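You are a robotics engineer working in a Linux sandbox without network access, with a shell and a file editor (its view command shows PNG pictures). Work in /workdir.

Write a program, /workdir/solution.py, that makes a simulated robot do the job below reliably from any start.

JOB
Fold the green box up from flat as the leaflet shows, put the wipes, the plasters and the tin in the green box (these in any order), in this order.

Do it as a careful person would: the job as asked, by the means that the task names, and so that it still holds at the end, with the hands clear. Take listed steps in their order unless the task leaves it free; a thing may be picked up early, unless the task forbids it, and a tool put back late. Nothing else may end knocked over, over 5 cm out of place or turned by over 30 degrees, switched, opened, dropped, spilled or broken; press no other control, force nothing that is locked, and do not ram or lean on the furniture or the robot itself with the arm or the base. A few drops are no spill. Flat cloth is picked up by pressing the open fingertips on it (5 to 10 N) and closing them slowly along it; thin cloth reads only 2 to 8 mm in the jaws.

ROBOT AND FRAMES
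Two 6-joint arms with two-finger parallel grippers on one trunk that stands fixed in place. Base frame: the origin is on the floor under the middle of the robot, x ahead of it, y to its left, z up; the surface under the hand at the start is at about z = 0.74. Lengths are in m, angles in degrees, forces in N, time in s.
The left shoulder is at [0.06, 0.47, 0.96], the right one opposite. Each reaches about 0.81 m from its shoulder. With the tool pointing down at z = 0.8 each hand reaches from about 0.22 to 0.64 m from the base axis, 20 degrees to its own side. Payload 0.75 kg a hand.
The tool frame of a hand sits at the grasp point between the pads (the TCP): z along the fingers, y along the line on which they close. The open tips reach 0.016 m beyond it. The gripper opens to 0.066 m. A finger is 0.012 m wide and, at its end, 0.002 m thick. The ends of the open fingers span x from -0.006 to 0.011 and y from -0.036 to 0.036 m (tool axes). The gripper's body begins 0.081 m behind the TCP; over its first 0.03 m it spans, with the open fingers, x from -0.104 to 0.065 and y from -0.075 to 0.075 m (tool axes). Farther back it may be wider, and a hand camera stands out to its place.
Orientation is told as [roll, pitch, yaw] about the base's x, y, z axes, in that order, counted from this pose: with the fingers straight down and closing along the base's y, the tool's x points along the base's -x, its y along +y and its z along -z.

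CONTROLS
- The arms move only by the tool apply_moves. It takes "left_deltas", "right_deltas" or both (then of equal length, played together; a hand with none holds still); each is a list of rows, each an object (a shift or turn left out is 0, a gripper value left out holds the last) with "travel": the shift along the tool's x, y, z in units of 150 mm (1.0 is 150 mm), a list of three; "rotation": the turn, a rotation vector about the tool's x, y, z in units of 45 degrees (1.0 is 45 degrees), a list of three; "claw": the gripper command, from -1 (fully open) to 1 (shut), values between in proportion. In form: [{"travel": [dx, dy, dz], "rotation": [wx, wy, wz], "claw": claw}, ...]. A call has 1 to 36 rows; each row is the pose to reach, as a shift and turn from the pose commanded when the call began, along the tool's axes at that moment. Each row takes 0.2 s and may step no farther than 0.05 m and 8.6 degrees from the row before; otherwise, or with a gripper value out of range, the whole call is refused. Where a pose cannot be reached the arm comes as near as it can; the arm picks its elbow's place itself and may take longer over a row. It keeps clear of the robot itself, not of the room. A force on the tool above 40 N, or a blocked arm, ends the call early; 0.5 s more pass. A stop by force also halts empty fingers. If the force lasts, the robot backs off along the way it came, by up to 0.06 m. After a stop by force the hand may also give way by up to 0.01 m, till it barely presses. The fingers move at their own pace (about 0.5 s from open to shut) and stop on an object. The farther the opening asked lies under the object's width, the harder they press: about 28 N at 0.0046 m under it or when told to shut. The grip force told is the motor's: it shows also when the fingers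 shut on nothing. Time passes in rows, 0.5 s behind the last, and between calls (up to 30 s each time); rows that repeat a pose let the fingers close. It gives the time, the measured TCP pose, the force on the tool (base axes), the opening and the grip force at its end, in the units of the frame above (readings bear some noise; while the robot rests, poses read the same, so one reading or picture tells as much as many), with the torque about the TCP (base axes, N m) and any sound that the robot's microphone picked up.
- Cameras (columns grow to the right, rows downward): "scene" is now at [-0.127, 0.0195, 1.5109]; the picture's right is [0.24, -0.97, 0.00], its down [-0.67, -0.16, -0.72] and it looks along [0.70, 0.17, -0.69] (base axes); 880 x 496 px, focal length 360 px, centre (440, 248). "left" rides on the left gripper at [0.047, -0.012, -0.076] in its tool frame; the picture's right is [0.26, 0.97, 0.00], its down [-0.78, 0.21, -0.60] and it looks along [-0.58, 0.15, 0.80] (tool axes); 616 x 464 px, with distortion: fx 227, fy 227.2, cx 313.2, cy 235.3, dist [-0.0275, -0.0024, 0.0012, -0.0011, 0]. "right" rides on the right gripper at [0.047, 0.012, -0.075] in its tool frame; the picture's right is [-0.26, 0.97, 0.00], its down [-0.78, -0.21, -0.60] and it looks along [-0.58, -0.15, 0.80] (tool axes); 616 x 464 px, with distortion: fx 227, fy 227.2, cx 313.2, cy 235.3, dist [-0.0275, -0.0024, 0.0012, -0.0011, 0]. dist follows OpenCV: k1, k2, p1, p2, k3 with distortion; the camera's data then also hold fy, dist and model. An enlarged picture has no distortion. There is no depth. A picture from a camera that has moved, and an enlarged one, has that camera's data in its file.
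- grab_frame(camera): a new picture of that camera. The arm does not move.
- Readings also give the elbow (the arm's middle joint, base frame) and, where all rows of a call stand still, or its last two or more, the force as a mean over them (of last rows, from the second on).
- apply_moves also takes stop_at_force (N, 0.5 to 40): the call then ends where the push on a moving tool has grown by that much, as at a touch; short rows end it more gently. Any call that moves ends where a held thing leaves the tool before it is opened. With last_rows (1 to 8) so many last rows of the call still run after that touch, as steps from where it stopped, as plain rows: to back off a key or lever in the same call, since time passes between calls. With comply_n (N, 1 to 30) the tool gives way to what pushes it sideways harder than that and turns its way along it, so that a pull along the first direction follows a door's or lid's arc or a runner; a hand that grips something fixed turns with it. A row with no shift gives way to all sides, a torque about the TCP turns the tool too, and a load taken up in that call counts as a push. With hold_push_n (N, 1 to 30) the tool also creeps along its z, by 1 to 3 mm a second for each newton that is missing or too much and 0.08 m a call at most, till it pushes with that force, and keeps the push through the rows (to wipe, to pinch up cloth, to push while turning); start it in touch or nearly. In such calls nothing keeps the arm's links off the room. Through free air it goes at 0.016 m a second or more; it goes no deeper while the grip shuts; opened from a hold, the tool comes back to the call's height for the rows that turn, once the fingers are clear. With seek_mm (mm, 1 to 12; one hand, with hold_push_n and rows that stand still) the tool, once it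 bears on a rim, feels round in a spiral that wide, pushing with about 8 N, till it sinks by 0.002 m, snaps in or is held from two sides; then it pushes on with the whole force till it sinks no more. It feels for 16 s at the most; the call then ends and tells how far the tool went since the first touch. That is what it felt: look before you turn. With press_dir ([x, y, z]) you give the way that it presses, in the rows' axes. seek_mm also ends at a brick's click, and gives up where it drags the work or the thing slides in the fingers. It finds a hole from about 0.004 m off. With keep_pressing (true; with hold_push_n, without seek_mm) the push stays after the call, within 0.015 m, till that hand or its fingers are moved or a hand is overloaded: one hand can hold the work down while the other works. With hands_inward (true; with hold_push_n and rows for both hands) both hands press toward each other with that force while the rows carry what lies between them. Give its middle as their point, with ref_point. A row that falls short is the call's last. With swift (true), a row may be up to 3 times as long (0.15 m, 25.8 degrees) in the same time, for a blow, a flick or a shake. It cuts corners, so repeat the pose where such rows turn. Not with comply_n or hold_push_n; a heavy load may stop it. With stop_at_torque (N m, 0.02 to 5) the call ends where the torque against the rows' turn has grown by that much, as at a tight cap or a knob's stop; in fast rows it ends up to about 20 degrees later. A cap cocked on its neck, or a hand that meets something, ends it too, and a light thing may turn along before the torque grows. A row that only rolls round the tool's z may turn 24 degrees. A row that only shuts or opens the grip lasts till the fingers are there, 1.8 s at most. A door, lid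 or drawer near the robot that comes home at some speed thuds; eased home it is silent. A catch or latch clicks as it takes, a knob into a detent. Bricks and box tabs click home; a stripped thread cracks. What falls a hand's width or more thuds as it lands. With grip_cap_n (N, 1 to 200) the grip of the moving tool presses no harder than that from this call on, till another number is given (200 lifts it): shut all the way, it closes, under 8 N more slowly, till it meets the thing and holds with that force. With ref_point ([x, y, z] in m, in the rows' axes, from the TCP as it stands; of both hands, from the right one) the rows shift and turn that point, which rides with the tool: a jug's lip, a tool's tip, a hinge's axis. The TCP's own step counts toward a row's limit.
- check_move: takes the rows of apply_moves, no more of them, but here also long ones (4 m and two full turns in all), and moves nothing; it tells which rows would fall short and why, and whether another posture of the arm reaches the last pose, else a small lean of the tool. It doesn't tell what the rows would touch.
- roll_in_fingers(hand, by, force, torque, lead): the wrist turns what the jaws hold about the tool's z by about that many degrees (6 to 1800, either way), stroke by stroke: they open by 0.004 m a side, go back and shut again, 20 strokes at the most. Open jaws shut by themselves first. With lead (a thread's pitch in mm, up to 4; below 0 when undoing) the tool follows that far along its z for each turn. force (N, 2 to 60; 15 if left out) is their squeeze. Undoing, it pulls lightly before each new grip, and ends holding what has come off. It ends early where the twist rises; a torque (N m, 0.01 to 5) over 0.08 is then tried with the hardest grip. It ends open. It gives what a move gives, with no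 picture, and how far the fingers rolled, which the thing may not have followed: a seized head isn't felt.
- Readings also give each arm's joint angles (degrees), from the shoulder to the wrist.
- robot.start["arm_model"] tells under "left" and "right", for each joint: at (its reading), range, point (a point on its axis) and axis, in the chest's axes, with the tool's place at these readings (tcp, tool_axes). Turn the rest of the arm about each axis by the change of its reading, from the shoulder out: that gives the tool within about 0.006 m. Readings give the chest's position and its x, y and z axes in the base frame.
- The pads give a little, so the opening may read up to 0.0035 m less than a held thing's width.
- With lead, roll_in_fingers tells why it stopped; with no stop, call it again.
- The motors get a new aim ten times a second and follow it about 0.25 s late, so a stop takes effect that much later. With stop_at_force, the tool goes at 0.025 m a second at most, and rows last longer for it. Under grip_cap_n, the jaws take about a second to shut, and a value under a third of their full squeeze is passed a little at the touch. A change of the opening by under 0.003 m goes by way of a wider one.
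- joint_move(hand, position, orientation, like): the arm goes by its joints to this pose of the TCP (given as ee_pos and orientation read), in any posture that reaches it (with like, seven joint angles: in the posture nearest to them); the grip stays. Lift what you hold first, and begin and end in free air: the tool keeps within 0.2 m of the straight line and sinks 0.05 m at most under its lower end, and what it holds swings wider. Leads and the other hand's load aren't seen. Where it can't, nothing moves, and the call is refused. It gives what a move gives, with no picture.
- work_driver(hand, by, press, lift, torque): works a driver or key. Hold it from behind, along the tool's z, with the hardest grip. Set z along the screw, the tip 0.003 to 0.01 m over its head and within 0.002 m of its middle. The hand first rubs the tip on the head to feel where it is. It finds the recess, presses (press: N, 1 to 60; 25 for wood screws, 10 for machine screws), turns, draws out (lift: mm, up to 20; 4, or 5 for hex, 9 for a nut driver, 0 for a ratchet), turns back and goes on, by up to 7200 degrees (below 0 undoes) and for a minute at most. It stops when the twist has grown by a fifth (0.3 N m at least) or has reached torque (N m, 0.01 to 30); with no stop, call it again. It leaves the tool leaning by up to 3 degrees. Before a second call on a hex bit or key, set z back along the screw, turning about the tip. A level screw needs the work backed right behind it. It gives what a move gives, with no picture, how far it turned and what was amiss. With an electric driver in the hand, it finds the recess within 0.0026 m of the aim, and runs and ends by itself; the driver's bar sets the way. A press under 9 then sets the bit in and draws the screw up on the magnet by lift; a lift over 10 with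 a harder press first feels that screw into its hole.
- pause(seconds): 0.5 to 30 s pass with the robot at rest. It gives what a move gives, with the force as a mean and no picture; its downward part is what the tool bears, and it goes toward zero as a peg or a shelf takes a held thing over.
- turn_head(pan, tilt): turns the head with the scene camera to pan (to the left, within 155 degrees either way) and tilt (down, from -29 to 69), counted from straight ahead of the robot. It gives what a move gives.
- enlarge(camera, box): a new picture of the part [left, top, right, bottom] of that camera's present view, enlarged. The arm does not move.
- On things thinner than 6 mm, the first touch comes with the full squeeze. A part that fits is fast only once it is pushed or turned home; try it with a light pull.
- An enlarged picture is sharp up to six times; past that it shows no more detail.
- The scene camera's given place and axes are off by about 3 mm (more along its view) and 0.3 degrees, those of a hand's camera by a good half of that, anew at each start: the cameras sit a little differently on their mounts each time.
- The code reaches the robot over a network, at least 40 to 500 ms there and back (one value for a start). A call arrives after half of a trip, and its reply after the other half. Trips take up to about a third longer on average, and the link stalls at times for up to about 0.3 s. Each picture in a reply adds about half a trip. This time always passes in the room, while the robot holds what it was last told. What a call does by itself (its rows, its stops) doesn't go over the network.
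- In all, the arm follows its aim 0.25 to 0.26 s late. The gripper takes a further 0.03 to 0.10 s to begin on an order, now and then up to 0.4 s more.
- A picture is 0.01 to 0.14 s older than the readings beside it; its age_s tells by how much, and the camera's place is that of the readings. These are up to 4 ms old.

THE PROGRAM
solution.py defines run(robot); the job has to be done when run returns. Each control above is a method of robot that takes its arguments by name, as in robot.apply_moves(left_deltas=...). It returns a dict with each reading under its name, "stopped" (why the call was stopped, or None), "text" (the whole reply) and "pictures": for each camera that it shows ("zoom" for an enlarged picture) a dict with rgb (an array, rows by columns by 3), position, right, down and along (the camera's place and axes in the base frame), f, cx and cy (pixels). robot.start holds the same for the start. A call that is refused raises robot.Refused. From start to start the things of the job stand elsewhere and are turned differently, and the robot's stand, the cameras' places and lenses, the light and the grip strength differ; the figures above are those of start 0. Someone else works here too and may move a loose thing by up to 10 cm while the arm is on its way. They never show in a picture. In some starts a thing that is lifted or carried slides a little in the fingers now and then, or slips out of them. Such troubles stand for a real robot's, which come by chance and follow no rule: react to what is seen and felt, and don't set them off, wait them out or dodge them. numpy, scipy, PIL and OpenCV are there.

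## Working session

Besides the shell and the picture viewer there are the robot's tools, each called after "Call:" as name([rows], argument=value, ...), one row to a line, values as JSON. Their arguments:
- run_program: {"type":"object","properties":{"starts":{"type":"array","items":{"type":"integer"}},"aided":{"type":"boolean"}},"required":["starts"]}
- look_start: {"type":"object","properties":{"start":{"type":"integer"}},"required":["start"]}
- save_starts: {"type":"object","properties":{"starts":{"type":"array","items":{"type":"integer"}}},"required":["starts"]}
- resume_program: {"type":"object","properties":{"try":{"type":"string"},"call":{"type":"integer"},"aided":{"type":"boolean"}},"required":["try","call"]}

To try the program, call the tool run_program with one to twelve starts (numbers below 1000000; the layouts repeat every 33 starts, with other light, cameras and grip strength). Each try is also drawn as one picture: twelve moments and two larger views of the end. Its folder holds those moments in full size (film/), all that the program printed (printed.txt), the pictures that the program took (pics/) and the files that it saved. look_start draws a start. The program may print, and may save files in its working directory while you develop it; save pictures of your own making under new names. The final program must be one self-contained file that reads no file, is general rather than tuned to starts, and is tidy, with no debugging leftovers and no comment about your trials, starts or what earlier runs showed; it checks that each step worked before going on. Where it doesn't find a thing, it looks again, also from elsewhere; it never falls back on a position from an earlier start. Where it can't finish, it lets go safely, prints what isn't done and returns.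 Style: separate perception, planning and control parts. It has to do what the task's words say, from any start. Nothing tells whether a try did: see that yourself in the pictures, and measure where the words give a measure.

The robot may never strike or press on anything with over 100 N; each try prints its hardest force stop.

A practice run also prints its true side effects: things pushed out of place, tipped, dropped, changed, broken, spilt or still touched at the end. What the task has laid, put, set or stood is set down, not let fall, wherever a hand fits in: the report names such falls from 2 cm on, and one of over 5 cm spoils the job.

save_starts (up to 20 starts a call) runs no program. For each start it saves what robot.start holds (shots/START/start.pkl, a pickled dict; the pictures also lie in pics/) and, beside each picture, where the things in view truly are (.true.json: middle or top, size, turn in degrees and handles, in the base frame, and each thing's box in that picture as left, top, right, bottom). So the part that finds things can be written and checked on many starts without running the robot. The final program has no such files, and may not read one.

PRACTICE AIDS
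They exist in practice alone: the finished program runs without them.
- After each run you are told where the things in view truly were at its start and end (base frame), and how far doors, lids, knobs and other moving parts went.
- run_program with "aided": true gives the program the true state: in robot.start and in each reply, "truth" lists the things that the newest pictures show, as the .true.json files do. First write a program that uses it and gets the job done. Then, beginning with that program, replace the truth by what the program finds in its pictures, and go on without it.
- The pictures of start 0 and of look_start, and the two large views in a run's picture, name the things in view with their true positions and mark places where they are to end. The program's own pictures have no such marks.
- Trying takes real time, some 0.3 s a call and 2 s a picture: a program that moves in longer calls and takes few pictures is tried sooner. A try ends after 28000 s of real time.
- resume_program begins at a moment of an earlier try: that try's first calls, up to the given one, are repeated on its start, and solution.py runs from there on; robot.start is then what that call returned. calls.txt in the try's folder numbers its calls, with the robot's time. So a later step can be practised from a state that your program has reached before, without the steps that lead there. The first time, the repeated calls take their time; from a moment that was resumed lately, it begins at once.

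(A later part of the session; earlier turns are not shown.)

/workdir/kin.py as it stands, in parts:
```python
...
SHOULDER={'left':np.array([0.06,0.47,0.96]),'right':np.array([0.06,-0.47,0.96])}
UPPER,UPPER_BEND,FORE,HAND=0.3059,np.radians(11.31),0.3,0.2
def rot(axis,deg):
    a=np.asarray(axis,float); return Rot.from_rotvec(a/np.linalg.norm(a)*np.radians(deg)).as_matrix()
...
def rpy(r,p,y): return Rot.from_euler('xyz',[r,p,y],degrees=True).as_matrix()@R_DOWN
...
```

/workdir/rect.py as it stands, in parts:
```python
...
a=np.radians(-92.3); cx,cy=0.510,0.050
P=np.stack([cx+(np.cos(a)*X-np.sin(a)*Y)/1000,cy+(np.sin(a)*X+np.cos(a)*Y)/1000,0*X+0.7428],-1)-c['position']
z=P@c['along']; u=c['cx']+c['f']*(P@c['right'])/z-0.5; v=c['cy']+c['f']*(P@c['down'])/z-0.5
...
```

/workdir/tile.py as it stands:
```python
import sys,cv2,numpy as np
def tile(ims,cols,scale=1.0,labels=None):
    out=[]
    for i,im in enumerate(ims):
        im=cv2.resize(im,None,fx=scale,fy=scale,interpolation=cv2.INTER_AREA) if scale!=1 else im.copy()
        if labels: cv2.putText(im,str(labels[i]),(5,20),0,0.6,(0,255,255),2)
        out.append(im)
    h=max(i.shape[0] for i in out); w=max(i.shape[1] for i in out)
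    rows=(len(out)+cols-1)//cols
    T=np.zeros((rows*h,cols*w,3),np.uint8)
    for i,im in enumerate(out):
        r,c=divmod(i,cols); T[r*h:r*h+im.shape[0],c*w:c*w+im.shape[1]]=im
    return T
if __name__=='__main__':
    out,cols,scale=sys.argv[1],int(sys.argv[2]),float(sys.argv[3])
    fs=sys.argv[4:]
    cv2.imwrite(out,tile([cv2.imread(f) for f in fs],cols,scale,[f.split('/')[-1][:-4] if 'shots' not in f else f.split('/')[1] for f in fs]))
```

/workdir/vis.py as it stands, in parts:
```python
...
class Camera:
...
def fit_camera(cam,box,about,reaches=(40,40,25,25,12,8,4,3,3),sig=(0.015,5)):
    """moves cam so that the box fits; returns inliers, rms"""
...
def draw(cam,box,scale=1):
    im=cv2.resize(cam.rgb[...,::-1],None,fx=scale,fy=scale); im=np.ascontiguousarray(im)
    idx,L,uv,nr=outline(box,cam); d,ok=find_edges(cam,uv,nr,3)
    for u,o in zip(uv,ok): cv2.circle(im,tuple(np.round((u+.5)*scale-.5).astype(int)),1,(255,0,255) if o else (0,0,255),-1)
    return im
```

```bash
cd /workdir; cat > ana1.py <<'E'
import pickle,sys,time
from lib import *; from vis import *; from tile import tile
out=[]
for run in sys.argv[1:]:
    b,log=pickle.load(open(f'runs/{run}/log.pkl','rb'))
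    box=Box(np.r_[b['centre'][:2],0.7414],rot(Z,b['yaw'])); ims=[]; rows=[]
    for h,o,pic,cmd in log:
        cam=Camera(pic); p=np.array(o[h+'_ee_pos']); t=time.time()
        x,n,rms=fit_camera(cam,box,p); q=np.array(o[h+'_joint angles']); R=rpy(*o[h+'_orientation'])
        print(np.round(q[[0,1,3,4,5,6]]).astype(int),'dp',np.round(x[:3]*1000,1),'dr',np.round(np.degrees(x[3:]),1),'tool',np.round(R.T@x[:3]*1000,1),np.round(R.T@np.degrees(x[3:]),1),n,round(rms,2),'trk',np.round((p-cmd[0])*1000).astype(int))
        ims.append(draw(cam,box)); rows.append((q,p,R,x,n,rms,cmd))
    out.append(rows)
    cv2.imwrite('v/a.png',tile(ims[:6],3))
pickle.dump(out,open('err.pkl','wb'))
E
python3 ana1.py 006_start15 006_start9
```

```text
[ 41  23 111 -49  33  31] dp [-3.4 -7.6 -0. ] dr [-1.6  1.2 -0.9] tool [-3.8 -7.  -2.4] [ 2.1 -0.6 -0.1] 65 0.15 trk [ 1 -3  6]
[48 33 73 13 60 78] dp [ 1.5 -2.5  3. ] dr [-2.8 -1.2 -0.7] tool [ 0.7 -3.6 -2.1] [2.9 0.9 1. ] 132 0.21 trk [-1  3  2]
[27 31 87 23 33 67] dp [6.1 3.5 2.3] dr [-0.6 -2.4  0.5] tool [-6.  -4.2 -1.2] [ 2.3 -0.9  0.4] 44 0.25 trk [ 1 -1  3]
[40 28 92 27 59 42] dp [ 4.8 -3.3  1.7] dr [-2.5 -1.9  0.2] tool [-3.2 -4.9 -1.4] [ 2.8 -1.   0.9] 109 0.21 trk [ 0  1 -5]
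[46 45 48  0 73 46] dp [ 0.6 -3.2  3.8] dr [-3.  -0.7 -1.7] tool [-1.2 -3.9 -3. ] [ 3.3 -0.4  1.3] 83 0.3 trk [-1  1  2]
[ 47   7 121 -36  28  87] dp [-1.9 -3.9  3.2] dr [-2.   0.2 -1.3] tool [ 1.  -4.4 -3.1] [2.3 0.8 0.1] 124 0.34 trk [ 0 -1 -3]
[ 54  12 113 -49  34  37] dp [-6.8 -6.1  0.1] dr [-1.5  0.7 -1.7] tool [-1.8 -8.2 -3.5] [ 2.  -1.3  0.3] 87 0.19 trk [-1  3  1]
[ 24  37  66  14  76 -59] dp [ 1.5 -6.7  3.7] dr [-2.4 -1.8 -0.7] tool [-7.4 -0.1 -2.3] [-1.2 -2.6  1.2] 92 0.2 trk [-3  1  1]
[ 39  49  58  33  52 -32] dp [ 2.4 -0.7  7.7] dr [-2.5 -2.2  0.5] tool [-5.6 -0.7 -5.8] [-0.3 -3.3  0.8] 66 0.29 trk [-3  0  1]
[ 51  25  97 -14  53   0] dp [-3.2 -8.   0.2] dr [-2.6 -0.2 -1.3] tool [-5.2 -6.7 -1.2] [ 1.3 -2.5  0.7] 109 0.22 trk [ 1 -2 -4]
[ 32  38  61   9  69 -59] dp [-1.3 -5.9  4.5] dr [-2.4 -1.8 -0.8] tool [-6.8 -1.1 -3.1] [-1.5 -2.5  1. ] 74 0.14 trk [-1  2  1]
[35 58 43 27 55 35] dp [1.7 1.  6.6] dr [-2.6 -3.5  0.4] tool [-2.  -3.1 -5.8] [ 3.2 -2.7  1.2] 34 0.23 trk [0 0 4]
[ 30  21  94  11  49 -31] dp [ 2.5 -4.8  5.1] dr [-2.  -1.9 -0.4] tool [-6.7 -0.7 -3.1] [-0.2 -2.7  0.5] 90 0.24 trk [-1 -2 -6]
[51 33 86 17 38  1] dp [ 2.  -3.3  6.5] dr [-2.5 -1.4 -0.1] tool [-5.7 -2.7 -4.3] [ 1.1 -2.6  0.4] 77 0.25 trk [-2  2  2]
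[ 35  40  59 -13  72  82] dp [ 1.3 -4.5  1.1] dr [-2.1 -0.8 -2. ] tool [ 1.9 -4.3 -1.1] [2.5 1.1 1.3] 63 0.35 trk [-3  0  0]
[ 40  36  89   2  26 -68] dp [-1.6 -2.1  5.1] dr [-2.1 -1.7 -0.3] tool [-3.5  1.3 -4.3] [-2.2 -1.7  0.1] 88 0.29 trk [-3 -1  2]
[ 41  28  95 -19  46 -47] dp [-4.4 -6.7  0.5] dr [-2.4 -0.5 -1.4] tool [-7.3 -2.7 -2.1] [-1.  -2.6  0.5] 121 0.2 trk [ 1 -1 -6]
[ 44  44  72 -30  35  63] dp [ 1.1 -5.4  2.3] dr [-1.8  0.2 -1.6] tool [-2.1 -5.5 -0.3] [2.4 0.3 0.2] 25 0.09 trk [-2  1  1]
[ 57  32  92 -28  40 108] dp [-2.6 -1.9  1.7] dr [-2.3  0.4 -1.6] tool [ 2.5 -0.9 -2.5] [2.1 1.9 0.4] 91 0.36 trk [ 1 -1 -7]
[32 28 91 15 44 68] dp [6.  0.1 4. ] dr [-1.9 -1.7 -0.1] tool [-3.9 -5.5 -2.7] [2.5 0.2 0.3] 78 0.18 trk [ -3   3 -10]
[ 29  11 107  10  55 -29] dp [ 2.7 -6.2  4. ] dr [-2.2 -1.7 -0.4] tool [-7.2 -1.8 -2.7] [ 0.  -2.7  0.6] 115 0.34 trk [ 1 -2 -4]
[ 44  50  59   1  80 -39] dp [-3.7 -6.6  0. ] dr [-3.3 -0.5 -1. ] tool [-6.1 -4.5 -0.2] [-0.3 -3.2  1.4] 77 0.21 trk [-3 -1  1]
[ 37  26 108   8  26 -12] dp [ 3.4 -3.2  5.3] dr [-1.7 -1.8 -0.1] tool [-6.2 -0.3 -3.3] [ 0.1 -2.5  0.2] 84 0.2 trk [-2 -2 -6]
[52 46 53  6 81 16] dp [-2.  -6.9  1.5] dr [-3.3 -0.4 -1.3] tool [-2.4 -6.9 -0.9] [ 2.4 -2.1  1.5] 98 0.21 trk [0 0 2]
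[ 44   7 139 -65  29  55] dp [ 8.1 -0.7 -4. ] dr [ 0.4 -1.  -1.9] tool [-4.3  2.5  7.6] [-0.4 -1.3  1.7] 56 0.09 trk [ 2 -4  4]
[ 32  30  84  25  69 -12] dp [-1.   1.6 -2.8] dr [ 2.   0.  -1.1] tool [1.7 1.8 2.3] [-1.7  1.5  0.5] 88 0.25 trk [-3  1  0]
[ 62  10 104 -25  68  28] dp [ 5.3 -1.3  2.2] dr [ 1.8 -1.1 -0.3] tool [-4.9  3.3 -0.6] [-1.9  0.2  0.7] 101 0.17 trk [ 2 -3 -4]
[ 58   7 113  -3  26  25] dp [ 0.5 -1.5 -2. ] dr [ 1.8 -0.7 -0.8] tool [-0.  -0.4  2.5] [-1.2  0.7  1.5] 86 0.17 trk [ 0 -2 -3]
[ 26  12 104  30  58 -30] dp [-2.3  0.1 -2.6] dr [ 2.   0.2 -1.1] tool [ 2.5 -0.4  2.4] [-1.1  1.9  0.9] 110 0.15 trk [-2  0  0]
[50 18 94  0 54 46] dp [ 2.9  2.9 -0.5] dr [ 1.5 -0.3 -0.9] tool [-2.6  3.1  0.4] [-1.4  0.   1.2] 100 0.2 trk [-2  2  1]
[ 42  18 103  36  28  35] dp [-2.  -1.1 -2.6] dr [ 1.4 -0.  -1.6] tool [2.3 1.3 2.2] [-1.3  0.6  1.6] 71 0.34 trk [-1 -2  1]
[ 22  15 115  22  45  34] dp [-0.8 -0.5 -2.6] dr [ 1.8  0.7 -1.5] tool [0.6 0.6 2.6] [-2.1  0.1  1.2] 79 0.48 trk [ 3 -5  1]
[ 53  34  80 -27  52  35] dp [2.3 0.9 1.2] dr [ 1.3 -1.1 -0.6] tool [-1.7  2.1 -0. ] [-1.3 -0.5  1.1] 55 0.49 trk [-2  1  0]
[ 20  15 104  15  62 -65] dp [-1.5  0.1 -2.3] dr [ 2.1  0.4 -1.1] tool [ 0.9 -1.2  2.4] [0.1 2.2 0.8] 125 0.16 trk [ 1 -1 -5]
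[ 43  29  79  22  54 -47] dp [-2.1  0.3 -2.7] dr [ 2.  -0.6 -0.8] tool [ 1.8 -1.9  2.2] [-0.6  1.9  1. ] 61 0.44 trk [-2  2  0]
[ 40  27 100  46  38 -52] dp [-3.1 -1.  -2.7] dr [ 1.3  0.2 -1.9] tool [ 2.2 -2.2  2.7] [0.4 1.8 1.4] 63 0.25 trk [ 0 -2 -7]
[ 45  17 108 -24  52  78] dp [ 4.1 -0.1  0.6] dr [ 2.  -0.6 -0.7] tool [-3.9 -1.4  0.6] [-1.4 -1.2  1.2] 86 0.26 trk [-3 -1  1]
[ 61  13 131 -69  31  25] dp [ 2.7 -3.9  1.4] dr [ 0.9 -1.4 -1.1] tool [-3.6  3.3  0.8] [-1.2  0.2  1.5] 98 0.16 trk [ 2  0 -2]
[ 49  34  78   4  61 -12] dp [ 1.   1.1 -0.9] dr [ 1.8 -0.7 -0.8] tool [0.5 1.5 0.8] [-1.4  1.2  0.9] 89 0.25 trk [-2  1  0]
[ 27   0 124  12  40 -35] dp [-0.3 -0.8 -2.9] dr [ 1.8  0.4 -1.1] tool [ 0.5 -0.7  2.8] [-0.4  1.7  1.3] 102 0.14 trk [ 1 -2 -2]
[ 64  22  97 -26  67  74] dp [ 5.  -0.8  2.1] dr [ 1.6 -1.2 -0.6] tool [-5.5 -0.3 -0.4] [-1.4 -1.3  0.8] 103 0.29 trk [-1  2  1]
[ 42  11 106 -13  52 -66] dp [ 1.8  0.7 -1.3] dr [ 1.8 -0.4 -0.6] tool [1.2 1.  1.7] [0.3 1.6 1.1] 112 0.23 trk [ -3   1 -10]
[ 52  33  88   0  59 -37] dp [ 1.   1.4 -0.7] dr [ 1.7 -0.8 -0.9] tool [1.4 1.  0.7] [-0.8  1.7  0.9] 79 0.2 trk [0 2 2]
[ 51  24 111 -44  38   4] dp [ 1.9 -1.7  1.3] dr [ 1.7 -1.  -0.8] tool [-2.   2.  -0.4] [-1.3  0.9  1.4] 78 0.2 trk [-1 -1 -5]
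[ 42  28  83  21  51 -62] dp [-2.   0.7 -2.5] dr [ 1.8 -0.5 -0.9] tool [ 1.6 -2.2  1.9] [0.1 1.7 1.1] 67 0.38 trk [-2  0  0]
[44 25 81 -7 71  8] dp [ 2.9  3.7 -1.2] dr [ 1.5 -0.5 -0.5] tool [0.1 4.6 1.6] [-1.4  0.5  0.7] 85 0.11 trk [-1  1 -8]
[45 22 87 13 83 35] dp [ 2.9  1.7 -1.5] dr [ 2.2 -0.3 -0.8] tool [-3.   2.1  0.5] [-2.3 -0.   0.1] 149 0.26 trk [ 2 -2 -6]
[ 40   6 126  12  34 -99] dp [-1.  -0.4 -2.1] dr [ 1.6  0.1 -1.3] tool [-0.7 -1.   2. ] [1.2 0.8 1.5] 102 0.19 trk [ 1 -2 -2]
```

View /workdir/v/a.png

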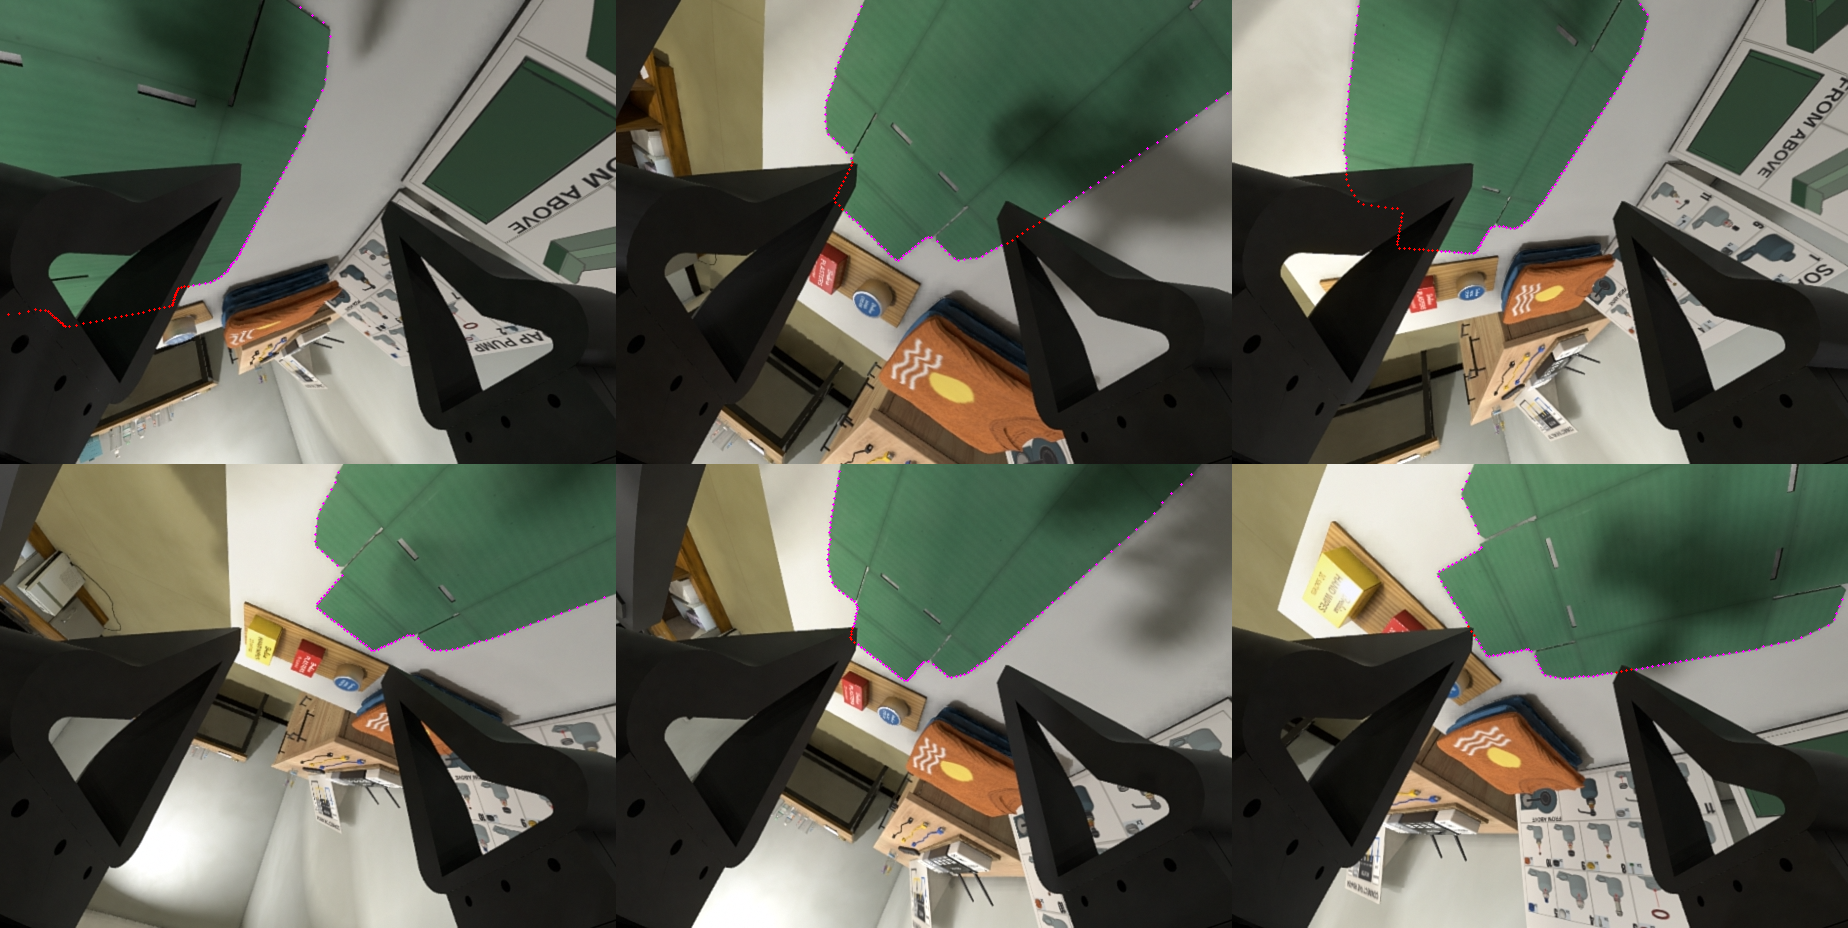

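```bash
cd /workdir; cat > ana2.py <<'E'
import pickle,sys
from lib import *
from scipy.optimize import least_squares
out=pickle.load(open('err.pkl','rb'))
def chain(h,q):
    s=-1 if h=='left' else 1; A=[];P=[]
    p=SHOULDER[h]; R=rot(Z,s*q[0]); A+=[s*Z,R@Y]; P+=[p,p]
    R=R@rot(Y,q[1]); p=p+R@[0.06,0,0.3]; A+=[R@Y];P+=[p]
    R=R@rot(Y,q[3]-90); p=p+R@[FORE,0,0]; A+=[s*R@X];P+=[p]
    R=R@rot(X,s*q[4]); A+=[R@Y];P+=[p]
    R=R@rot(Y,q[5]); A+=[s*R@X];P+=[p]
    return np.array(A),np.array(P)
def sk(a): return np.array([[0,-a[2],a[1]],[a[2],0,-a[0]],[-a[1],a[0],0]])
for mode in ('off','off+cam','off+cam+sag','off+cam+sag+base'):
  for rows in out:
    Js=[];ys=[];prev=None
    for q,p,R,x,n,rms,cmd in rows:
        A,P=chain('left',q); J=np.r_[np.cross(A,p-P).T,A.T]
        cols=[J*np.radians(1)]
        cols.append(np.c_[np.r_[X,0,0,0]*1e-3,np.r_[Y,0,0,0]*1e-3,np.r_[Z,0,0,0]*1e-3*.3,np.r_[np.cross(Z,p-[.4,.15,0]),Z]*np.radians(.3)]*.4)
        if 'cam' in mode:
            c=R@[0.047,-0.012,-0.076]
            cols.append(np.block([[R*1e-3,sk(c)@R*np.radians(.15)],[0*R,R*np.radians(.15)]]))
        if 'sag' in mode:
            m=[(0.8,P[2]*.7+P[1]*.3,1),(0.7,P[2]*.4+P[3]*.6,2),(0.9,P[3]*.55+p*.45,4)]
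            tau=np.array([sum(np.cross(c-P[j],[0,0,-9.8*w])@A[j] for w,c,k in m if j<=k) for j in range(6)])
            cols.append(J*tau*np.radians(.5))
        if 'base' in mode:
            cols.append(np.block([[np.eye(3)*2e-3,-sk(p-P[0])*np.radians(.3)],[0*R,np.eye(3)*np.radians(.3)]]))
        W=np.r_[[1/0.0005]*3,[1/np.radians(.15)]*3]*min(1,n/90)**2
        Js.append(np.concatenate(cols,1)*W[:,None]); ys.append(x*W)
    J=np.concatenate(Js); y=np.concatenate(ys); th=np.linalg.solve(J.T@J+np.eye(J.shape[1])*.3,J.T@y)
    r=(y-J@th).reshape(-1,6)*[.5,.5,.5,.15,.15,.15]
    print(mode,'rms',np.round(np.sqrt((r**2).mean(0)),2),'\n   ',np.round(th,2))
E
python3 ana2.py
```

```text
off rms [1.48 1.53 0.8  0.13 0.13 0.09] 
    [-0.12 -0.32  0.31  1.78 -2.43 -1.93 -6.4   5.61  1.16  0.74]
off rms [0.78 0.77 0.7  0.2  0.13 0.1 ] 
    [ 0.43  0.21 -0.15 -1.89  0.94  0.35  4.95 -5.28  0.48  1.05]
off+cam rms [0.5  0.75 0.42 0.14 0.14 0.1 ] 
    [-0.18 -0.21  0.26  1.79 -2.46 -1.75 -9.63  9.52 -0.57 -0.8  -2.86 -1.19 -0.49 -0.33 -0.25  0.51]
off+cam rms [0.53 0.8  0.65 0.2  0.11 0.1 ] 
    [ 0.39  0.2  -0.17 -1.86  0.92  0.38  3.63 -3.62 -0.1   0.32 -1.09 -0.61  0.17 -0.33  0.66  0.06]
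off+cam+sag rms [0.48 0.73 0.43 0.15 0.14 0.09] 
    [-0.19 -0.28 -0.17  1.81 -2.46 -1.78 -9.09  8.99 -0.59 -0.75 -2.84 -1.23 -0.36 -0.34 -0.27  0.52  0.   -0.    0.29  0.39 -0.25  0.  ]
off+cam+sag rms [0.55 0.79 0.57 0.2  0.1  0.1 ] 
    [ 0.39  0.69 -0.47 -1.85  0.93  0.37  2.74 -2.79  0.8   0.33 -1.1  -0.59  0.08 -0.42  0.66  0.04  0.   -0.12  0.1  -0.11  0.14  0.  ]
off+cam+sag+base rms [0.29 0.68 0.33 0.13 0.13 0.09] 
    [-0.1   0.68 -0.79  1.96 -2.44 -1.79 -0.5   0.58  0.04 -0.18 -3.23 -1.2  -0.27  0.05  0.04  0.53  0.   -0.09  0.3   0.27 -0.1   0.   -2.52  2.9   0.6   0.3  -0.68  0.03]
off+cam+sag+base rms [0.51 0.8  0.53 0.18 0.08 0.1 ] 
    [ 0.29  0.19 -0.32 -1.94  0.95  0.35  0.12 -0.19  0.01  0.1  -0.86 -0.73  0.17 -0.89  0.35  0.06  0.   -0.1   0.08 -0.33  0.04  0.    0.62 -0.96  0.17  0.49  1.29 -0.09]
```

```bash
cd /workdir
cat > kin.py <<'E'
import numpy as np
import cv2
from scipy.spatial.transform import Rotation

X, Y, Z = np.eye(3)
R_DOWN = np.diag([-1.0, 1.0, -1.0])
SHOULDER = {"left": np.array([0.06, 0.47, 0.96]), "right": np.array([0.06, -0.47, 0.96])}
SENSE = {"left": -1, "right": 1}
UPPER_ARM, FOREARM, HAND = np.array([0.06, 0.0, 0.3]), 0.3, 0.2
FLANGE_TO_TOOL = np.array([[0.0, 0, 1], [0, 1, 0], [-1, 0, 0]])


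def unit(v):
    return np.asarray(v, float) / np.linalg.norm(v)


def turn(vec):
    """Rotation matrix of a rotation vector in degrees."""
    return cv2.Rodrigues(np.radians(np.asarray(vec, float)))[0]


def rot(axis, deg):
    return turn(unit(axis) * deg)


def rotvec(R):
    return Rotation.from_matrix(R).as_rotvec(degrees=True)


def rpy(roll, pitch, yaw):
    return rot(Z, yaw) @ rot(Y, pitch) @ rot(X, roll) @ R_DOWN


def chain(hand, q):
    """Tool pose for six joint angles, with each joint's axis and a point on it."""
    s, p = SENSE[hand], SHOULDER[hand]
    R, axes, points = np.eye(3), [], []
    links = (None, UPPER_ARM, FOREARM * X, None, None, HAND * X)
    for axis, angle, link in zip((s * Z, Y, Y, s * X, Y, s * X), q - np.array([0, 0, 90, 0, 0, 0]), links):
        axes.append(R @ axis)
        points.append(p)
        R = R @ turn(axis * angle)
        if link is not None:
            p = p + R @ link
    return p, R @ FLANGE_TO_TOOL, np.array(axes), np.array(points)


def joints_for(hand, p, R):
    """Joint angles (elbow up, wrist bent down) of a tool pose, or None if it is too far."""
    s, upper = SENSE[hand], np.linalg.norm(UPPER_ARM)
    w = p - HAND * R[:, 2] - SHOULDER[hand]
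    r, d = np.hypot(w[0], w[1]), np.linalg.norm(w)
    if not 0.05 < d < upper + FOREARM:
        return None
    yaw = np.degrees(np.arctan2(w[1], w[0]))
    rise = np.arctan2(w[2], r) + np.arccos((upper ** 2 + d * d - FOREARM ** 2) / (2 * upper * d))
    fore = np.degrees(np.arctan2(w[2] - upper * np.sin(rise), r - upper * np.cos(rise)))
    shoulder = 90 - np.degrees(np.arctan2(UPPER_ARM[0], UPPER_ARM[2]) + rise)
    W = (rot(Z, yaw) @ rot(Y, -fore)).T @ R @ FLANGE_TO_TOOL.T
    a, b, c = np.degrees([np.arctan2(W[1, 0], -W[2, 0]), np.arccos(np.clip(W[0, 0], -1, 1)), np.arctan2(W[0, 1], W[0, 2])])
    return np.array([s * yaw, shoulder, 90 - shoulder - fore, s * a, b, s * c])
E
cat > vis.py <<'E'
from kin import *
TABLE_Z = 0.74
CARD = 0.0028


class Picture:
    """A camera picture with its lens; place (p, R) is filled in by the estimator."""

    def __init__(self, data, source, reading=None):
        self.source, self.reading, self.rgb = source, reading, data["rgb"]
        self.told_p = np.array(data["position"], float)
        self.told_R = Rotation.from_matrix(np.array([data["right"], data["down"], data["along"]]).T).as_matrix()
        self.p, self.R = self.told_p, self.told_R
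        self.f = np.array([data["f"], data.get("fy", data["f"])])
        self.c = np.array([data["cx"], data["cy"]]) - 0.5
        self.k = np.array(data.get("dist", np.zeros(5)), float)
        image = self.rgb.astype(np.float32)
        self.light = image.mean(2)
        r, g, b = cv2.split(cv2.GaussianBlur(image, (0, 0), 0.8))
        self.green = (((g - np.maximum(r, (r + b) / 2)) > 0.075 * (r + g + b + 20)) & (g > b)).astype(np.float32)

    def local(self, P):
        return (P - self.p) @ self.R

    def project(self, P):
        Q = self.local(P)
        z = np.maximum(Q[..., 2], 0.01)
        x, y, k = Q[..., 0] / z, Q[..., 1] / z, self.k
        r2 = np.minimum(x * x + y * y, 4.0)
        g = 1 + k[0] * r2 + k[1] * r2 * r2
        return np.stack([x * g + 2 * k[2] * x * y + k[3] * (r2 + 2 * x * x),
                         y * g + k[2] * (r2 + 2 * y * y) + 2 * k[3] * x * y], -1) * self.f + self.c

    def ahead(self, P, spread=1.8):
        Q = self.local(P)
        return (Q[..., 2] > 0.015) & (np.hypot(Q[..., 0], Q[..., 1]) < spread * Q[..., 2])

    def holds(self, uv, margin=3):
        h, w = self.light.shape
        return (uv[..., 0] > margin) & (uv[..., 0] < w - 1 - margin) & (uv[..., 1] > margin) & (uv[..., 1] < h - 1 - margin)

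    def on_plane(self, uv, z):
        K = np.array([[self.f[0], 0, self.c[0]], [0, self.f[1], self.c[1]], [0, 0, 1]])
        xy = cv2.undistortPointsIter(np.array(uv, float).reshape(-1, 1, 2), K, self.k, None, None, (3, 30, 1e-9))[:, 0]
        rays = np.c_[xy, np.ones(len(xy))] @ self.R.T
        return self.p + rays * ((z - self.p[2]) / rays[:, 2:])


def sample(image, uv):
    return cv2.remap(image, uv[..., 0].astype(np.float32), uv[..., 1].astype(np.float32), cv2.INTER_LINEAR)


def build_panels():
    P = {"base": dict(parent=None, poly=[(98.3, -61.5), (98.3, 61.5), (-98.3, 61.5), (-98.3, -61.5)])}
    for sy, n in ((-1, "F"), (1, "B")):
        P[n] = dict(parent="base", pivot=(0, 61.5 * sy), axis=(sy, 0, 0), poly=[(95, 61.5 * sy), (95, 119.5 * sy), (-95, 119.5 * sy), (-95, 61.5 * sy)])
        for sx, m in ((-1, "L"), (1, "R")):
            P[m + n] = dict(parent=n, pivot=(95 * sx, 0), axis=(0, -sx, 0), poly=[(x * sx, y * sy) for x, y in [(95, 64), (149, 65), (152, 67.6), (152, 102.2), (127, 115.5), (95, 117.3)]])
    for sx, m in ((-1, "L"), (1, "R")):
        for n, par, x0, x1, y0, y1 in (("o", "base", 98.3, 156.3, 63, 63), ("t", m + "o", 156.3, 163.2, 59, 58.7), ("i", m + "t", 163.2, 219.2, 58.7, 56.3)):
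            P[m + n] = dict(parent=par, pivot=(x0 * sx, 0), axis=(0, -sx, 0), poly=[(x0 * sx, -y0), (x1 * sx, -y1), (x1 * sx, y1), (x0 * sx, y0)])
    for n, p in P.items():
        poly = np.array(p["poly"]) / 1000
        if np.sum(poly[:, 0] * np.roll(poly[:, 1], -1) - poly[:, 1] * np.roll(poly[:, 0], -1)) < 0:
            poly = poly[::-1]
        pts, tan = [], []
        for a, b in zip(poly, np.roll(poly, -1, 0)):
            L = np.linalg.norm(b - a)
            k = max(1, int(L / 0.006))
            pts += [a + (b - a) * (i + 0.5) / k for i in range(k)]
            tan += [(b - a) / L] * k
        p["poly"], p["pts"], p["tan"] = (np.c_[np.array(a), np.zeros(len(a))] for a in (poly, pts, tan))
        p["line"] = [n] + (P[p["parent"]]["line"] if p["parent"] else [])
        if p["parent"]:
            p["pivot"], p["axis"] = np.r_[p["pivot"], 0] / 1000, np.array(p["axis"], float)
    return P


PANELS = build_panels()
HINGES = [n for n in PANELS if n != "base"]
MOVES_WITH = np.array([[h in p["line"] for h in HINGES] for p in PANELS.values()], float)


class Box:
    """Pose of the blank (x, y, z, two tilts, yaw) and the angles of its creases."""

    def __init__(self, x):
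        self.x = np.array(x, float)
        self.p, self.yaw = self.x[:3], self.x[5]
        self.R = turn([self.x[3], self.x[4], 0]) @ rot(Z, self.yaw)
        self.angle = dict(zip(HINGES, self.x[6:]))
        self.frames = {"base": (self.p, self.R)}
        for n in HINGES:
            d = PANELS[n]
            (p, R), H = self.frames[d["parent"]], rot(d["axis"], self.angle[n])
            self.frames[n] = (p + R @ (d["pivot"] - H @ d["pivot"]), R @ H)

    def point(self, panel, local):
        p, R = self.frames[panel]
        return np.asarray(local) @ R.T + p

    def place(self, index, local):
        p, R = (np.array([f[i] for f in self.frames.values()]) for i in (0, 1))
        return p[index] + np.einsum("nij,nj->ni", R[index], local)

    def with_angles(self, **angles):
        return Box(np.r_[self.x[:6], [angles.get(n, self.angle[n]) for n in HINGES]])


def silhouette(box, pic):
    mask = np.zeros(pic.light.shape, np.uint8)
    for n, (p, R) in box.frames.items():
        W = box.point(n, np.r_[PANELS[n]["pts"], PANELS[n]["poly"]])
        W = np.r_[W + R[:, 2] * CARD / 2, W - R[:, 2] * CARD / 2]
        W = W[pic.ahead(W, 2.4)]
        if len(W) > 2:
            cv2.fillConvexPoly(mask, cv2.convexHull(np.round(pic.project(W) * 8).astype(np.int32)), 1, cv2.LINE_8, 3)
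    return mask


def outline(box, pic):
    """Model points on the silhouette: panel index, point in the blank, pixel, outward normal."""
    mask, out = silhouette(box, pic).astype(np.float32), []
    for k, (n, (p, R)) in enumerate(box.frames.items()):
        L, T = PANELS[n]["pts"], PANELS[n]["tan"]
        P = box.point(n, L)
        uv = pic.project(P)
        t = pic.project(P + T @ R.T * 1e-3) - uv
        nr = np.c_[t[:, 1], -t[:, 0]] / (np.linalg.norm(t, axis=1, keepdims=True) + 1e-9)
        nr *= np.where(((pic.project(P + np.cross(T, Z) @ R.T * 1e-3) - uv) * nr).sum(1) < 0, -1, 1)[:, None]
        face = np.where(((pic.project(P + R[:, 2] * 1e-3) - uv) * nr).sum(1) < 0, -1, 1)
        L = L + np.outer(face, Z) * CARD / 2
        P = box.point(n, L)
        uv = pic.project(P)
        ok = pic.ahead(P) & pic.holds(uv) & (sample(mask, uv[:, None] + nr[:, None] * np.array([[2.0], [3.5], [6]])).max(1) < 0.3)
        out.append(np.c_[np.full(len(L), k), L, uv, nr][ok])
    o = np.concatenate(out)
    return o[:, 0].astype(int), o[:, 1:4], o[:, 4:6], o[:, 6:8]


def find_edges(pic, uv, nr, reach):
    """Offset along each normal of the nearest step from green card to a lighter ground."""
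    m = 5
    s = np.arange(-reach - m, reach + m + 1)
    S = uv[:, None] + nr[:, None] * s[:, None]
    G, L, inside = sample(pic.green, S), sample(pic.light, S), pic.holds(S, 0)

    def w(A, k):
        return A[:, m + k:len(s) - m + k]

    before, step, after = w(L, 0) - w(L, -2), w(L, 1) - w(L, -1), w(L, 2) - w(L, 0)
    ok = (step >= after) & (step > before) & (step > 8) & w(inside, 4) & w(inside, -4) & (w(L, 3) > 1.25 * w(L, -3))
    ok &= (np.maximum.reduce([w(G, -2), w(G, -3), w(G, -5)]) > 0.5) & (w(G, 2) + w(G, 3) + w(G, 4) < 0.5)
    cost = np.where(ok, np.abs(s[m:-m]), 1e3)
    i, j = np.arange(len(uv)), cost.argmin(1)
    a, b, c = before[i, j], step[i, j], after[i, j]
    return s[m:-m][j] + np.clip(0.5 * (a - c) / np.minimum(a - 2 * b + c, -1e-3), -1, 1), cost[i, j] < 1e3


ARM_SPREAD = [0.5, 0.6, 0.6, 2.5, 2.5, 2.5] + [0.006] * 3 + [0.3] * 3
MOUNT_SPREAD = [0.002] * 3 + [0.25] * 3
SCENE_SPREAD = [0.003, 0.003, 0.006, 0.3, 0.3, 0.3]
SHOT_SPREAD = np.array([0.0005] * 3 + [0.12] * 3)
BOX = slice(0, 16)
ARM = {"left": slice(16, 28), "right": slice(28, 40)}
MOUNT = {"left": slice(40, 46), "right": slice(46, 52), "scene": slice(52, 58)}
RAD = np.pi / 180


class Estimator:
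    """One Gaussian belief over the box, the arms' joint offsets and the cameras' mounts."""

    def __init__(self):
        spread = np.r_[np.ones(16), ARM_SPREAD, ARM_SPREAD, MOUNT_SPREAD, MOUNT_SPREAD, SCENE_SPREAD]
        self.x, self.C = np.zeros(58), np.diag(spread ** 2)

    @property
    def box(self):
        return Box(self.x[BOX])

    def reset(self, index, value, spread):
        self.x[index] = value
        self.C[index, :] = 0
        self.C[:, index] = 0
        self.C[index, index] = np.square(spread)

    def loosen(self, shift=0.0, yaw=0.0, tilt=0.0, **angles):
        spread = np.r_[shift, shift, tilt * 0.002, tilt, tilt, yaw, [angles.get(n, 0) for n in HINGES]]
        self.C[BOX, BOX] += np.diag(spread ** 2)

    def expect(self, spread, **angles):
        for n, a in angles.items():
            self.reset(6 + HINGES.index(n), a, spread)

    def true_tool(self, hand, reading, x=None):
        """True tool pose for a reading (position, axes, joints), with the joints' axes."""
        e, (p, R, q) = (self.x if x is None else x)[ARM[hand]], reading
        p0, R0 = chain(hand, q)[:2]
        p1, R1, axes, points = chain(hand, q + e[:6])
        B, s = turn(e[9:]), SHOULDER[hand]
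        return s + e[6:9] + B @ (p1 + p - p0 - s), B @ R1 @ R0.T @ R, axes, points + e[6:9]

    def as_read(self, hand, p, R):
        """The pose and joints that the arm reads when its tool is truly at (p, R), or None."""
        e, s = self.x[ARM[hand]], SHOULDER[hand]
        B = turn(e[9:]).T
        q = joints_for(hand, s + B @ (p - s - e[6:9]), B @ R)
        return None if q is None else (*chain(hand, q - e[:6])[:2], q - e[:6])

    def locate(self, pic, x=None, shot=np.zeros(6)):
        """Sets the picture's true place; returns the motions (column, turn, pivot, shift) it depends on."""
        x = self.x if x is None else x
        p, R, motions, none = pic.told_p, pic.told_R, [], np.zeros(3)
        if pic.source != "scene":
            tp, tR, axes, points = self.true_tool(pic.source, pic.reading, x)
            D, first = tR @ pic.reading[1].T, ARM[pic.source].start
            p, R = tp + D @ (p - pic.reading[0]), D @ R
            motions += [(first + i, axes[i], points[i], none) for i in range(6)]
            motions += [(first + 6 + i, none, none, e) for i, e in enumerate((X, Y, Z))]
            motions += [(first + 9 + i, e, points[0], none) for i, e in enumerate((X, Y, Z))]
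        m, first = x[MOUNT[pic.source]] + shot, MOUNT[pic.source].start
        pic.p, pic.R = p + R @ m[:3], R @ turn(m[3:])
        motions += [(first + i, none, none, R[:, i]) for i in range(3)]
        return motions + [(first + 3 + i, R[:, i], pic.p, none) for i in range(3)]

    def linearise(self, pic, x, shot, index, local, nr):
        """Projected model points and the derivatives of their offsets along the normals."""
        box, motions = Box(x[BOX]), self.locate(pic, x, shot)
        P = box.place(index, local)
        uv = pic.project(P)
        g = np.stack([((pic.project(P + e * 1e-5) - uv) * nr).sum(1) / 1e-5 for e in (X, Y, Z)], 1)
        moment, J = np.cross(P, g), np.zeros((len(P), len(x)))

        def rate(axis, pivot):
            return (moment @ axis + g @ np.cross(pivot, axis)) * RAD

        J[:, :3] = g
        for i, axis in enumerate((X, Y, box.R[:, 2])):
            J[:, 3 + i] = rate(axis, box.p)
        for i, n in enumerate(HINGES):
            J[:, 6 + i] = MOVES_WITH[index, i] * rate(box.frames[n][1] @ PANELS[n]["axis"], box.point(n, PANELS[n]["pivot"]))
        for column, axis, pivot, shift in motions:
            J[:, column] = -rate(axis, pivot) - g @ shift
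        return uv, J

    def fit(self, pics, reaches=(30, 30, 20, 12, 8, 4, 3, 3), commit=True):
        """Aligns the model's outline with the pictures; returns the matched points per picture."""
        n, k = len(self.x), len(pics)
        prior, state = np.r_[self.x, np.zeros(6 * k)], np.r_[self.x, np.zeros(6 * k)]
        C = np.diag(np.r_[np.zeros(n), np.tile(SHOT_SPREAD, k)] ** 2)
        C[:n, :n] = self.C
        info = np.linalg.inv(C)
        for reach in reaches:
            matches = []
            for i, pic in enumerate(pics):
                self.locate(pic, state[:n], state[n + 6 * i:n + 6 * i + 6])
                index, local, uv, nr = outline(Box(state[BOX]), pic)
                if len(index):
                    d, ok = find_edges(pic, uv, nr, reach)
                    matches.append((i, index[ok], local[ok], (uv + nr * d[:, None])[ok], nr[ok]))
            for _ in range(3):
                H, b, good = info.copy(), info @ (state - prior), [0] * k
                for i, index, local, target, nr in matches:
                    own = slice(n + 6 * i, n + 6 * i + 6)
                    uv, J = self.linearise(pics[i], state[:n], state[own], index, local, nr)
                    J = np.c_[J, np.zeros((len(J), 6 * k))]
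                    J[:, own] = J[:, MOUNT[pics[i].source]]
                    r, scale = ((uv - target) * nr).sum(1), max(0.8, reach / 4)
                    w = 1 / (scale ** 2 + r ** 2) / 2
                    H, b = H + J.T @ (J * w[:, None]), b + J.T @ (w * r)
                    good[i] = int((np.abs(r) < 1.5).sum())
                state = state - np.linalg.solve(H, b)
        if commit:
            self.x, self.C = state[:n], np.linalg.inv(H)[:n, :n]
        return good


def draw(pic, box, scale=1):
    im = np.ascontiguousarray(cv2.resize(pic.rgb[..., ::-1], None, fx=scale, fy=scale))
    idx, L, uv, nr = outline(box, pic)
    if len(idx):
        d, ok = find_edges(pic, uv, nr, 3)
        for u, o in zip(uv, ok):
            cv2.circle(im, tuple(np.round((u + .5) * scale - .5).astype(int)), 1, (255, 0, 255) if o else (0, 0, 255), -1)
    return im
E
cat > lib.py <<'E'
import time, pickle, os
from vis import *
from tile import tile
np.set_printoptions(precision=4,suppress=True,linewidth=200)
TIP=0.016
SHORT={'front wall':'F','back wall':'B','left front ear':'LF','right front ear':'RF','left back ear':'LB','right back ear':'RB','left outer wall':'Lo','left wall top':'Lt','left inner wall':'Li','right outer wall':'Ro','right wall top':'Rt','right inner wall':'Ri'}
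def claw_for(w): return float(np.clip(1-2*w/0.066,-1,1))
def frame(z,y):
    z=unit(z); y=unit(y-z*(y@z)); return np.c_[np.cross(y,z),y,z]
class Rig:
    def __init__(s,robot):
        s.robot=robot; s.o=robot.start; s.cmd={h:s.read(h)[:2] for h in('left','right')}; s.est=Estimator()
        s.bias={h:(np.zeros(3),np.zeros(3)) for h in s.cmd}; s.ims=[]; s.labs=[]; s.T={}; s.calls=0
        s.scene=Picture(robot.start['pictures']['scene'],'scene') if 'scene' in robot.start.get('pictures',{}) else None
        s.note(s.o)
    def note(s,o):
        s.seen=[]
        for t in o.get('truth',[]): s.T[t['name']]=t; s.seen.append(t['name'])
    def call(s,name,**kw):
        o=getattr(s.robot,name)(**kw); s.calls+=1; s.note(o)
        if 'left_ee_pos' in o: s.o=o
        return o
    def save(s,name):
        d={k:v for k,v in s.__dict__.items() if k not in('robot','ims','labs')}; pickle.dump(d,open(name+'.pkl','wb')); print('== saved',name,'at call',s.calls)
    def load(s,path): s.__dict__.update(pickle.load(open(path,'rb')))
    def read(s,h): return np.array(s.o[h+'_ee_pos']),rpy(*s.o[h+'_orientation']),np.delete(s.o[h+'_joint angles'],2)
    def tool(s,h): return s.est.true_tool(h,s.read(h))[:2]
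    def send(s,h,P,quiet=False,**kw):
        for k in range(0,len(P),36):
            p0,Rc=s.cmd[h]; rows=[]
            for p,R,claw in P[k:k+36]:
                r={'travel':list(Rc.T@(p-p0)/0.15),'rotation':list(rotvec(Rc.T@R)/45)}
                if claw is not None: r['claw']=claw
                rows.append(r)
            s.call('apply_moves',**{h+'_deltas':rows},**kw); s.cmd[h]=(p,R)
            bad=s.o['stopped'] or any('reach' in k for k in s.o)
            if not quiet or bad: s.show(h)
            if bad: s.cmd[h]=s.read(h)[:2]; break
        return s.o
    def path(s,h,way,step=0.03,deg=7,**kw):
        """way: true poses (p,R,claw)"""
        P=[]; p0,Rc=s.cmd[h]
        for p,R,claw in way:
            a=s.est.as_read(h,np.array(p,float),R); assert a is not None,('unreachable',p)
            p,R=a[0]+s.bias[h][0],turn(s.bias[h][1])@a[1]; w=rotvec(Rc.T@R); s.aim=a
            n=int(max(1,np.ceil(np.linalg.norm(p-p0)/step),np.ceil(np.linalg.norm(w)/deg)))
            P+=[(p0+(p-p0)*(i+1)/n,Rc@turn(w*(i+1)/n),claw) for i in range(n)]
            p0,Rc=p,R
        return s.send(h,P,**kw)
    def go(s,h,p,R,claw=None,**kw): return s.path(h,[(p,R,claw)],**kw)
    def free(s,h,p,R,claw=None,**kw):
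        s.bias[h]=(np.zeros(3),np.zeros(3)); return s.go(h,p,R,claw,**kw)
    def settle(s,h,p,R,n=3,gain=0.8,**kw):
        for i in range(n):
            tp,tR=s.tool(h); e=p-tp; w=rotvec(R@tR.T)
            if np.linalg.norm(e)<0.0008 and np.linalg.norm(w)<0.4: break
            s.bias[h]=(s.bias[h][0]+gain*e,s.bias[h][1]+gain*w); s.go(h,p,R,**kw)
    def show(s,h):
        o=s.o; p,R=s.tool(h); b=s.est.box; rp,rR,q=s.read(h)
        extra=[(k,v) for k,v in o.items() if not k.startswith(('left_','right_','chest','head','left joints','right joints')) and k not in('text','time','stopped','truth','pictures')]
        tip=np.round(b.R.T@(p+R[:,2]*TIP-b.p)*1000+[0,0,CARD*500],1)
        print(s.calls,'t',o['time'],h[0],'tip',tip,'err',np.round((rp-s.aim[0])*1000,1),np.round(rotvec(rR@s.aim[1].T),1),'F',o[h+'_wrist_force'],'w',o[h+'_gripper_width'],o[h+'_grip_force'],o['stopped'] or '',extra or '',s.truth())
    def truth(s):
        b=s.T.get('green box')
        if b is None: return ''
        return '| %s %s t%s '%(b['centre'],b['yaw'],b['tilt'])+' '.join('%s=%g'%(v,s.T['green box '+k]['now']) for k,v in SHORT.items() if 'green box '+k in s.seen and abs(s.T['green box '+k]['now'])>0.5)
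    def grab(s,h):
        o=s.call('grab_frame',camera=h); pic=Picture(o['pictures'][h],h,None if h=='scene' else s.read(h))
        if h=='scene': s.scene=pic
        return pic
    def zoom(s,pt,half):
        u,v=s.scene.project(np.array(pt)); w=half*1.77; u=np.clip(u,w,880-w); v=np.clip(v,half,496-half)
        o=s.call('enlarge',camera='scene',box=[int(u-w),int(v-half),int(u+w),int(v+half)]); return Picture(o['pictures']['zoom'],'scene')
    def keep(s,pic,lab='',model=False):
        im=draw(pic,s.est.box) if model else np.ascontiguousarray(pic.rgb[...,::-1])
        if im.shape[1]>700: im=im[16:480,132:748]
        s.ims.append(im); s.labs.append('%d %s'%(s.calls,lab))
    def sheet(s,cols=3,scale=1):
        if s.ims: cv2.imwrite('/workdir/v/a.png',tile(s.ims,cols,scale,s.labs))
    def snap(s,h,lab='',half=60):
        s.keep(s.zoom(s.est.box.p+[0,0,.03],half),lab)
        if h: s.keep(s.grab(h),lab)
        print('   snap',lab,s.truth())
def calibrate(g,hands=('left',)):
    b=g.T['green box']; c=np.r_[b['centre'][:2],TABLE_Z+CARD/2]
    g.est.reset(np.arange(16),np.r_[c,0,0,b['yaw'],np.zeros(10)],np.r_[3e-4,3e-4,1e-4,.02,.02,.3,[.05]*10])
    for h in hands:
        sh=SHOULDER[h]; az=np.degrees(np.arctan2(c[1]-sh[1],c[0]-sh[0])); pics=[]; k=1 if h=='left' else -1
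        far=np.linalg.norm((c-sh)[:2]); lean=np.clip((far-0.45)*200,0,50); back=rot(Z,az)@X*max(0.02,far-0.58)
        for dz,roll,pitch,spin in((.17,0,5,0),(.12,25,-10,70),(.12,-25,-10,-70),(.12,0,-30,20)):
            R=rot(Z,az)@rot(X,roll)@rot(Y,pitch-lean)@rot(Z,spin)@R_DOWN
            g.free(h,c+[0,0,dz]-back,R,claw=-1,quiet=True); pics.append(g.grab(h))
            if len(pics)==1:
                e=Estimator(); e.x=g.est.x.copy(); e.C=g.est.C.copy(); g.est.fit(pics,reaches=(40,40,25,12,8,4,3))
            else: print(g.est.fit(pics[-1:]))
        print('calib',h,g.est.x[ARM[h]],g.est.x[MOUNT[h]])
E
cat > solution.py <<'E'
import os,sys
sys.path.insert(0,"/workdir")
from lib import *
def run(robot):
    g=Rig(robot); h='left'
    g.free('right',[0.3,-0.4,1.0],rpy(0,0,0))
    calibrate(g); g.save('cal')
    b=g.est.box
    # pinch and roll, front wall
    out=-b.R[:,1]; axis=np.cross(out,Z)
    R=frame(-Z,b.R[:,0]*0+out)
    q=joints_for(h,b.p,R); print(q)
    if abs(q[5])>120: R=R@rot(Z,180)
    inner=b.point('base',[-0.03,-0.0575,CARD/2])
    def pose(roll,press,w=0.066):
        Rr=rot(axis,roll)@R; o=rot(axis,roll)@out
        return inner+o*w/2-Rr[:,2]*TIP-Z*press,Rr
    g.free(h,*pose(-1.5,-0.04),claw=-1)
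    g.go(h,*pose(-1.5,-0.01)); g.settle(h,*pose(-1.5,-0.01)); g.snap(h,'above')
    for d in(-0.004,0,0.003,0.006,0.009): g.go(h,*pose(-1.5,d))
    g.snap(h,'down'); g.save('down')
    g.go(h,*pose(-1.5,d,0.06),claw=claw_for(0.055),grip_cap_n=5); g.go(h,*pose(-1.5,d,0.06)); g.snap(h,'pinch')
    for a in(5,10,20,30,40):
        g.go(h,*pose(a,d,0.06),deg=3)
        if a in(20,40): g.snap(h,'roll%d'%a)
    p,Rr=pose(40,-0.002,0.066); g.go(h,p,Rr,claw=-1); g.go(h,p+Z*.08,Rr); g.snap(h,'off')
    g.sheet(4,0.75)
E
```

```text
(no output)
```

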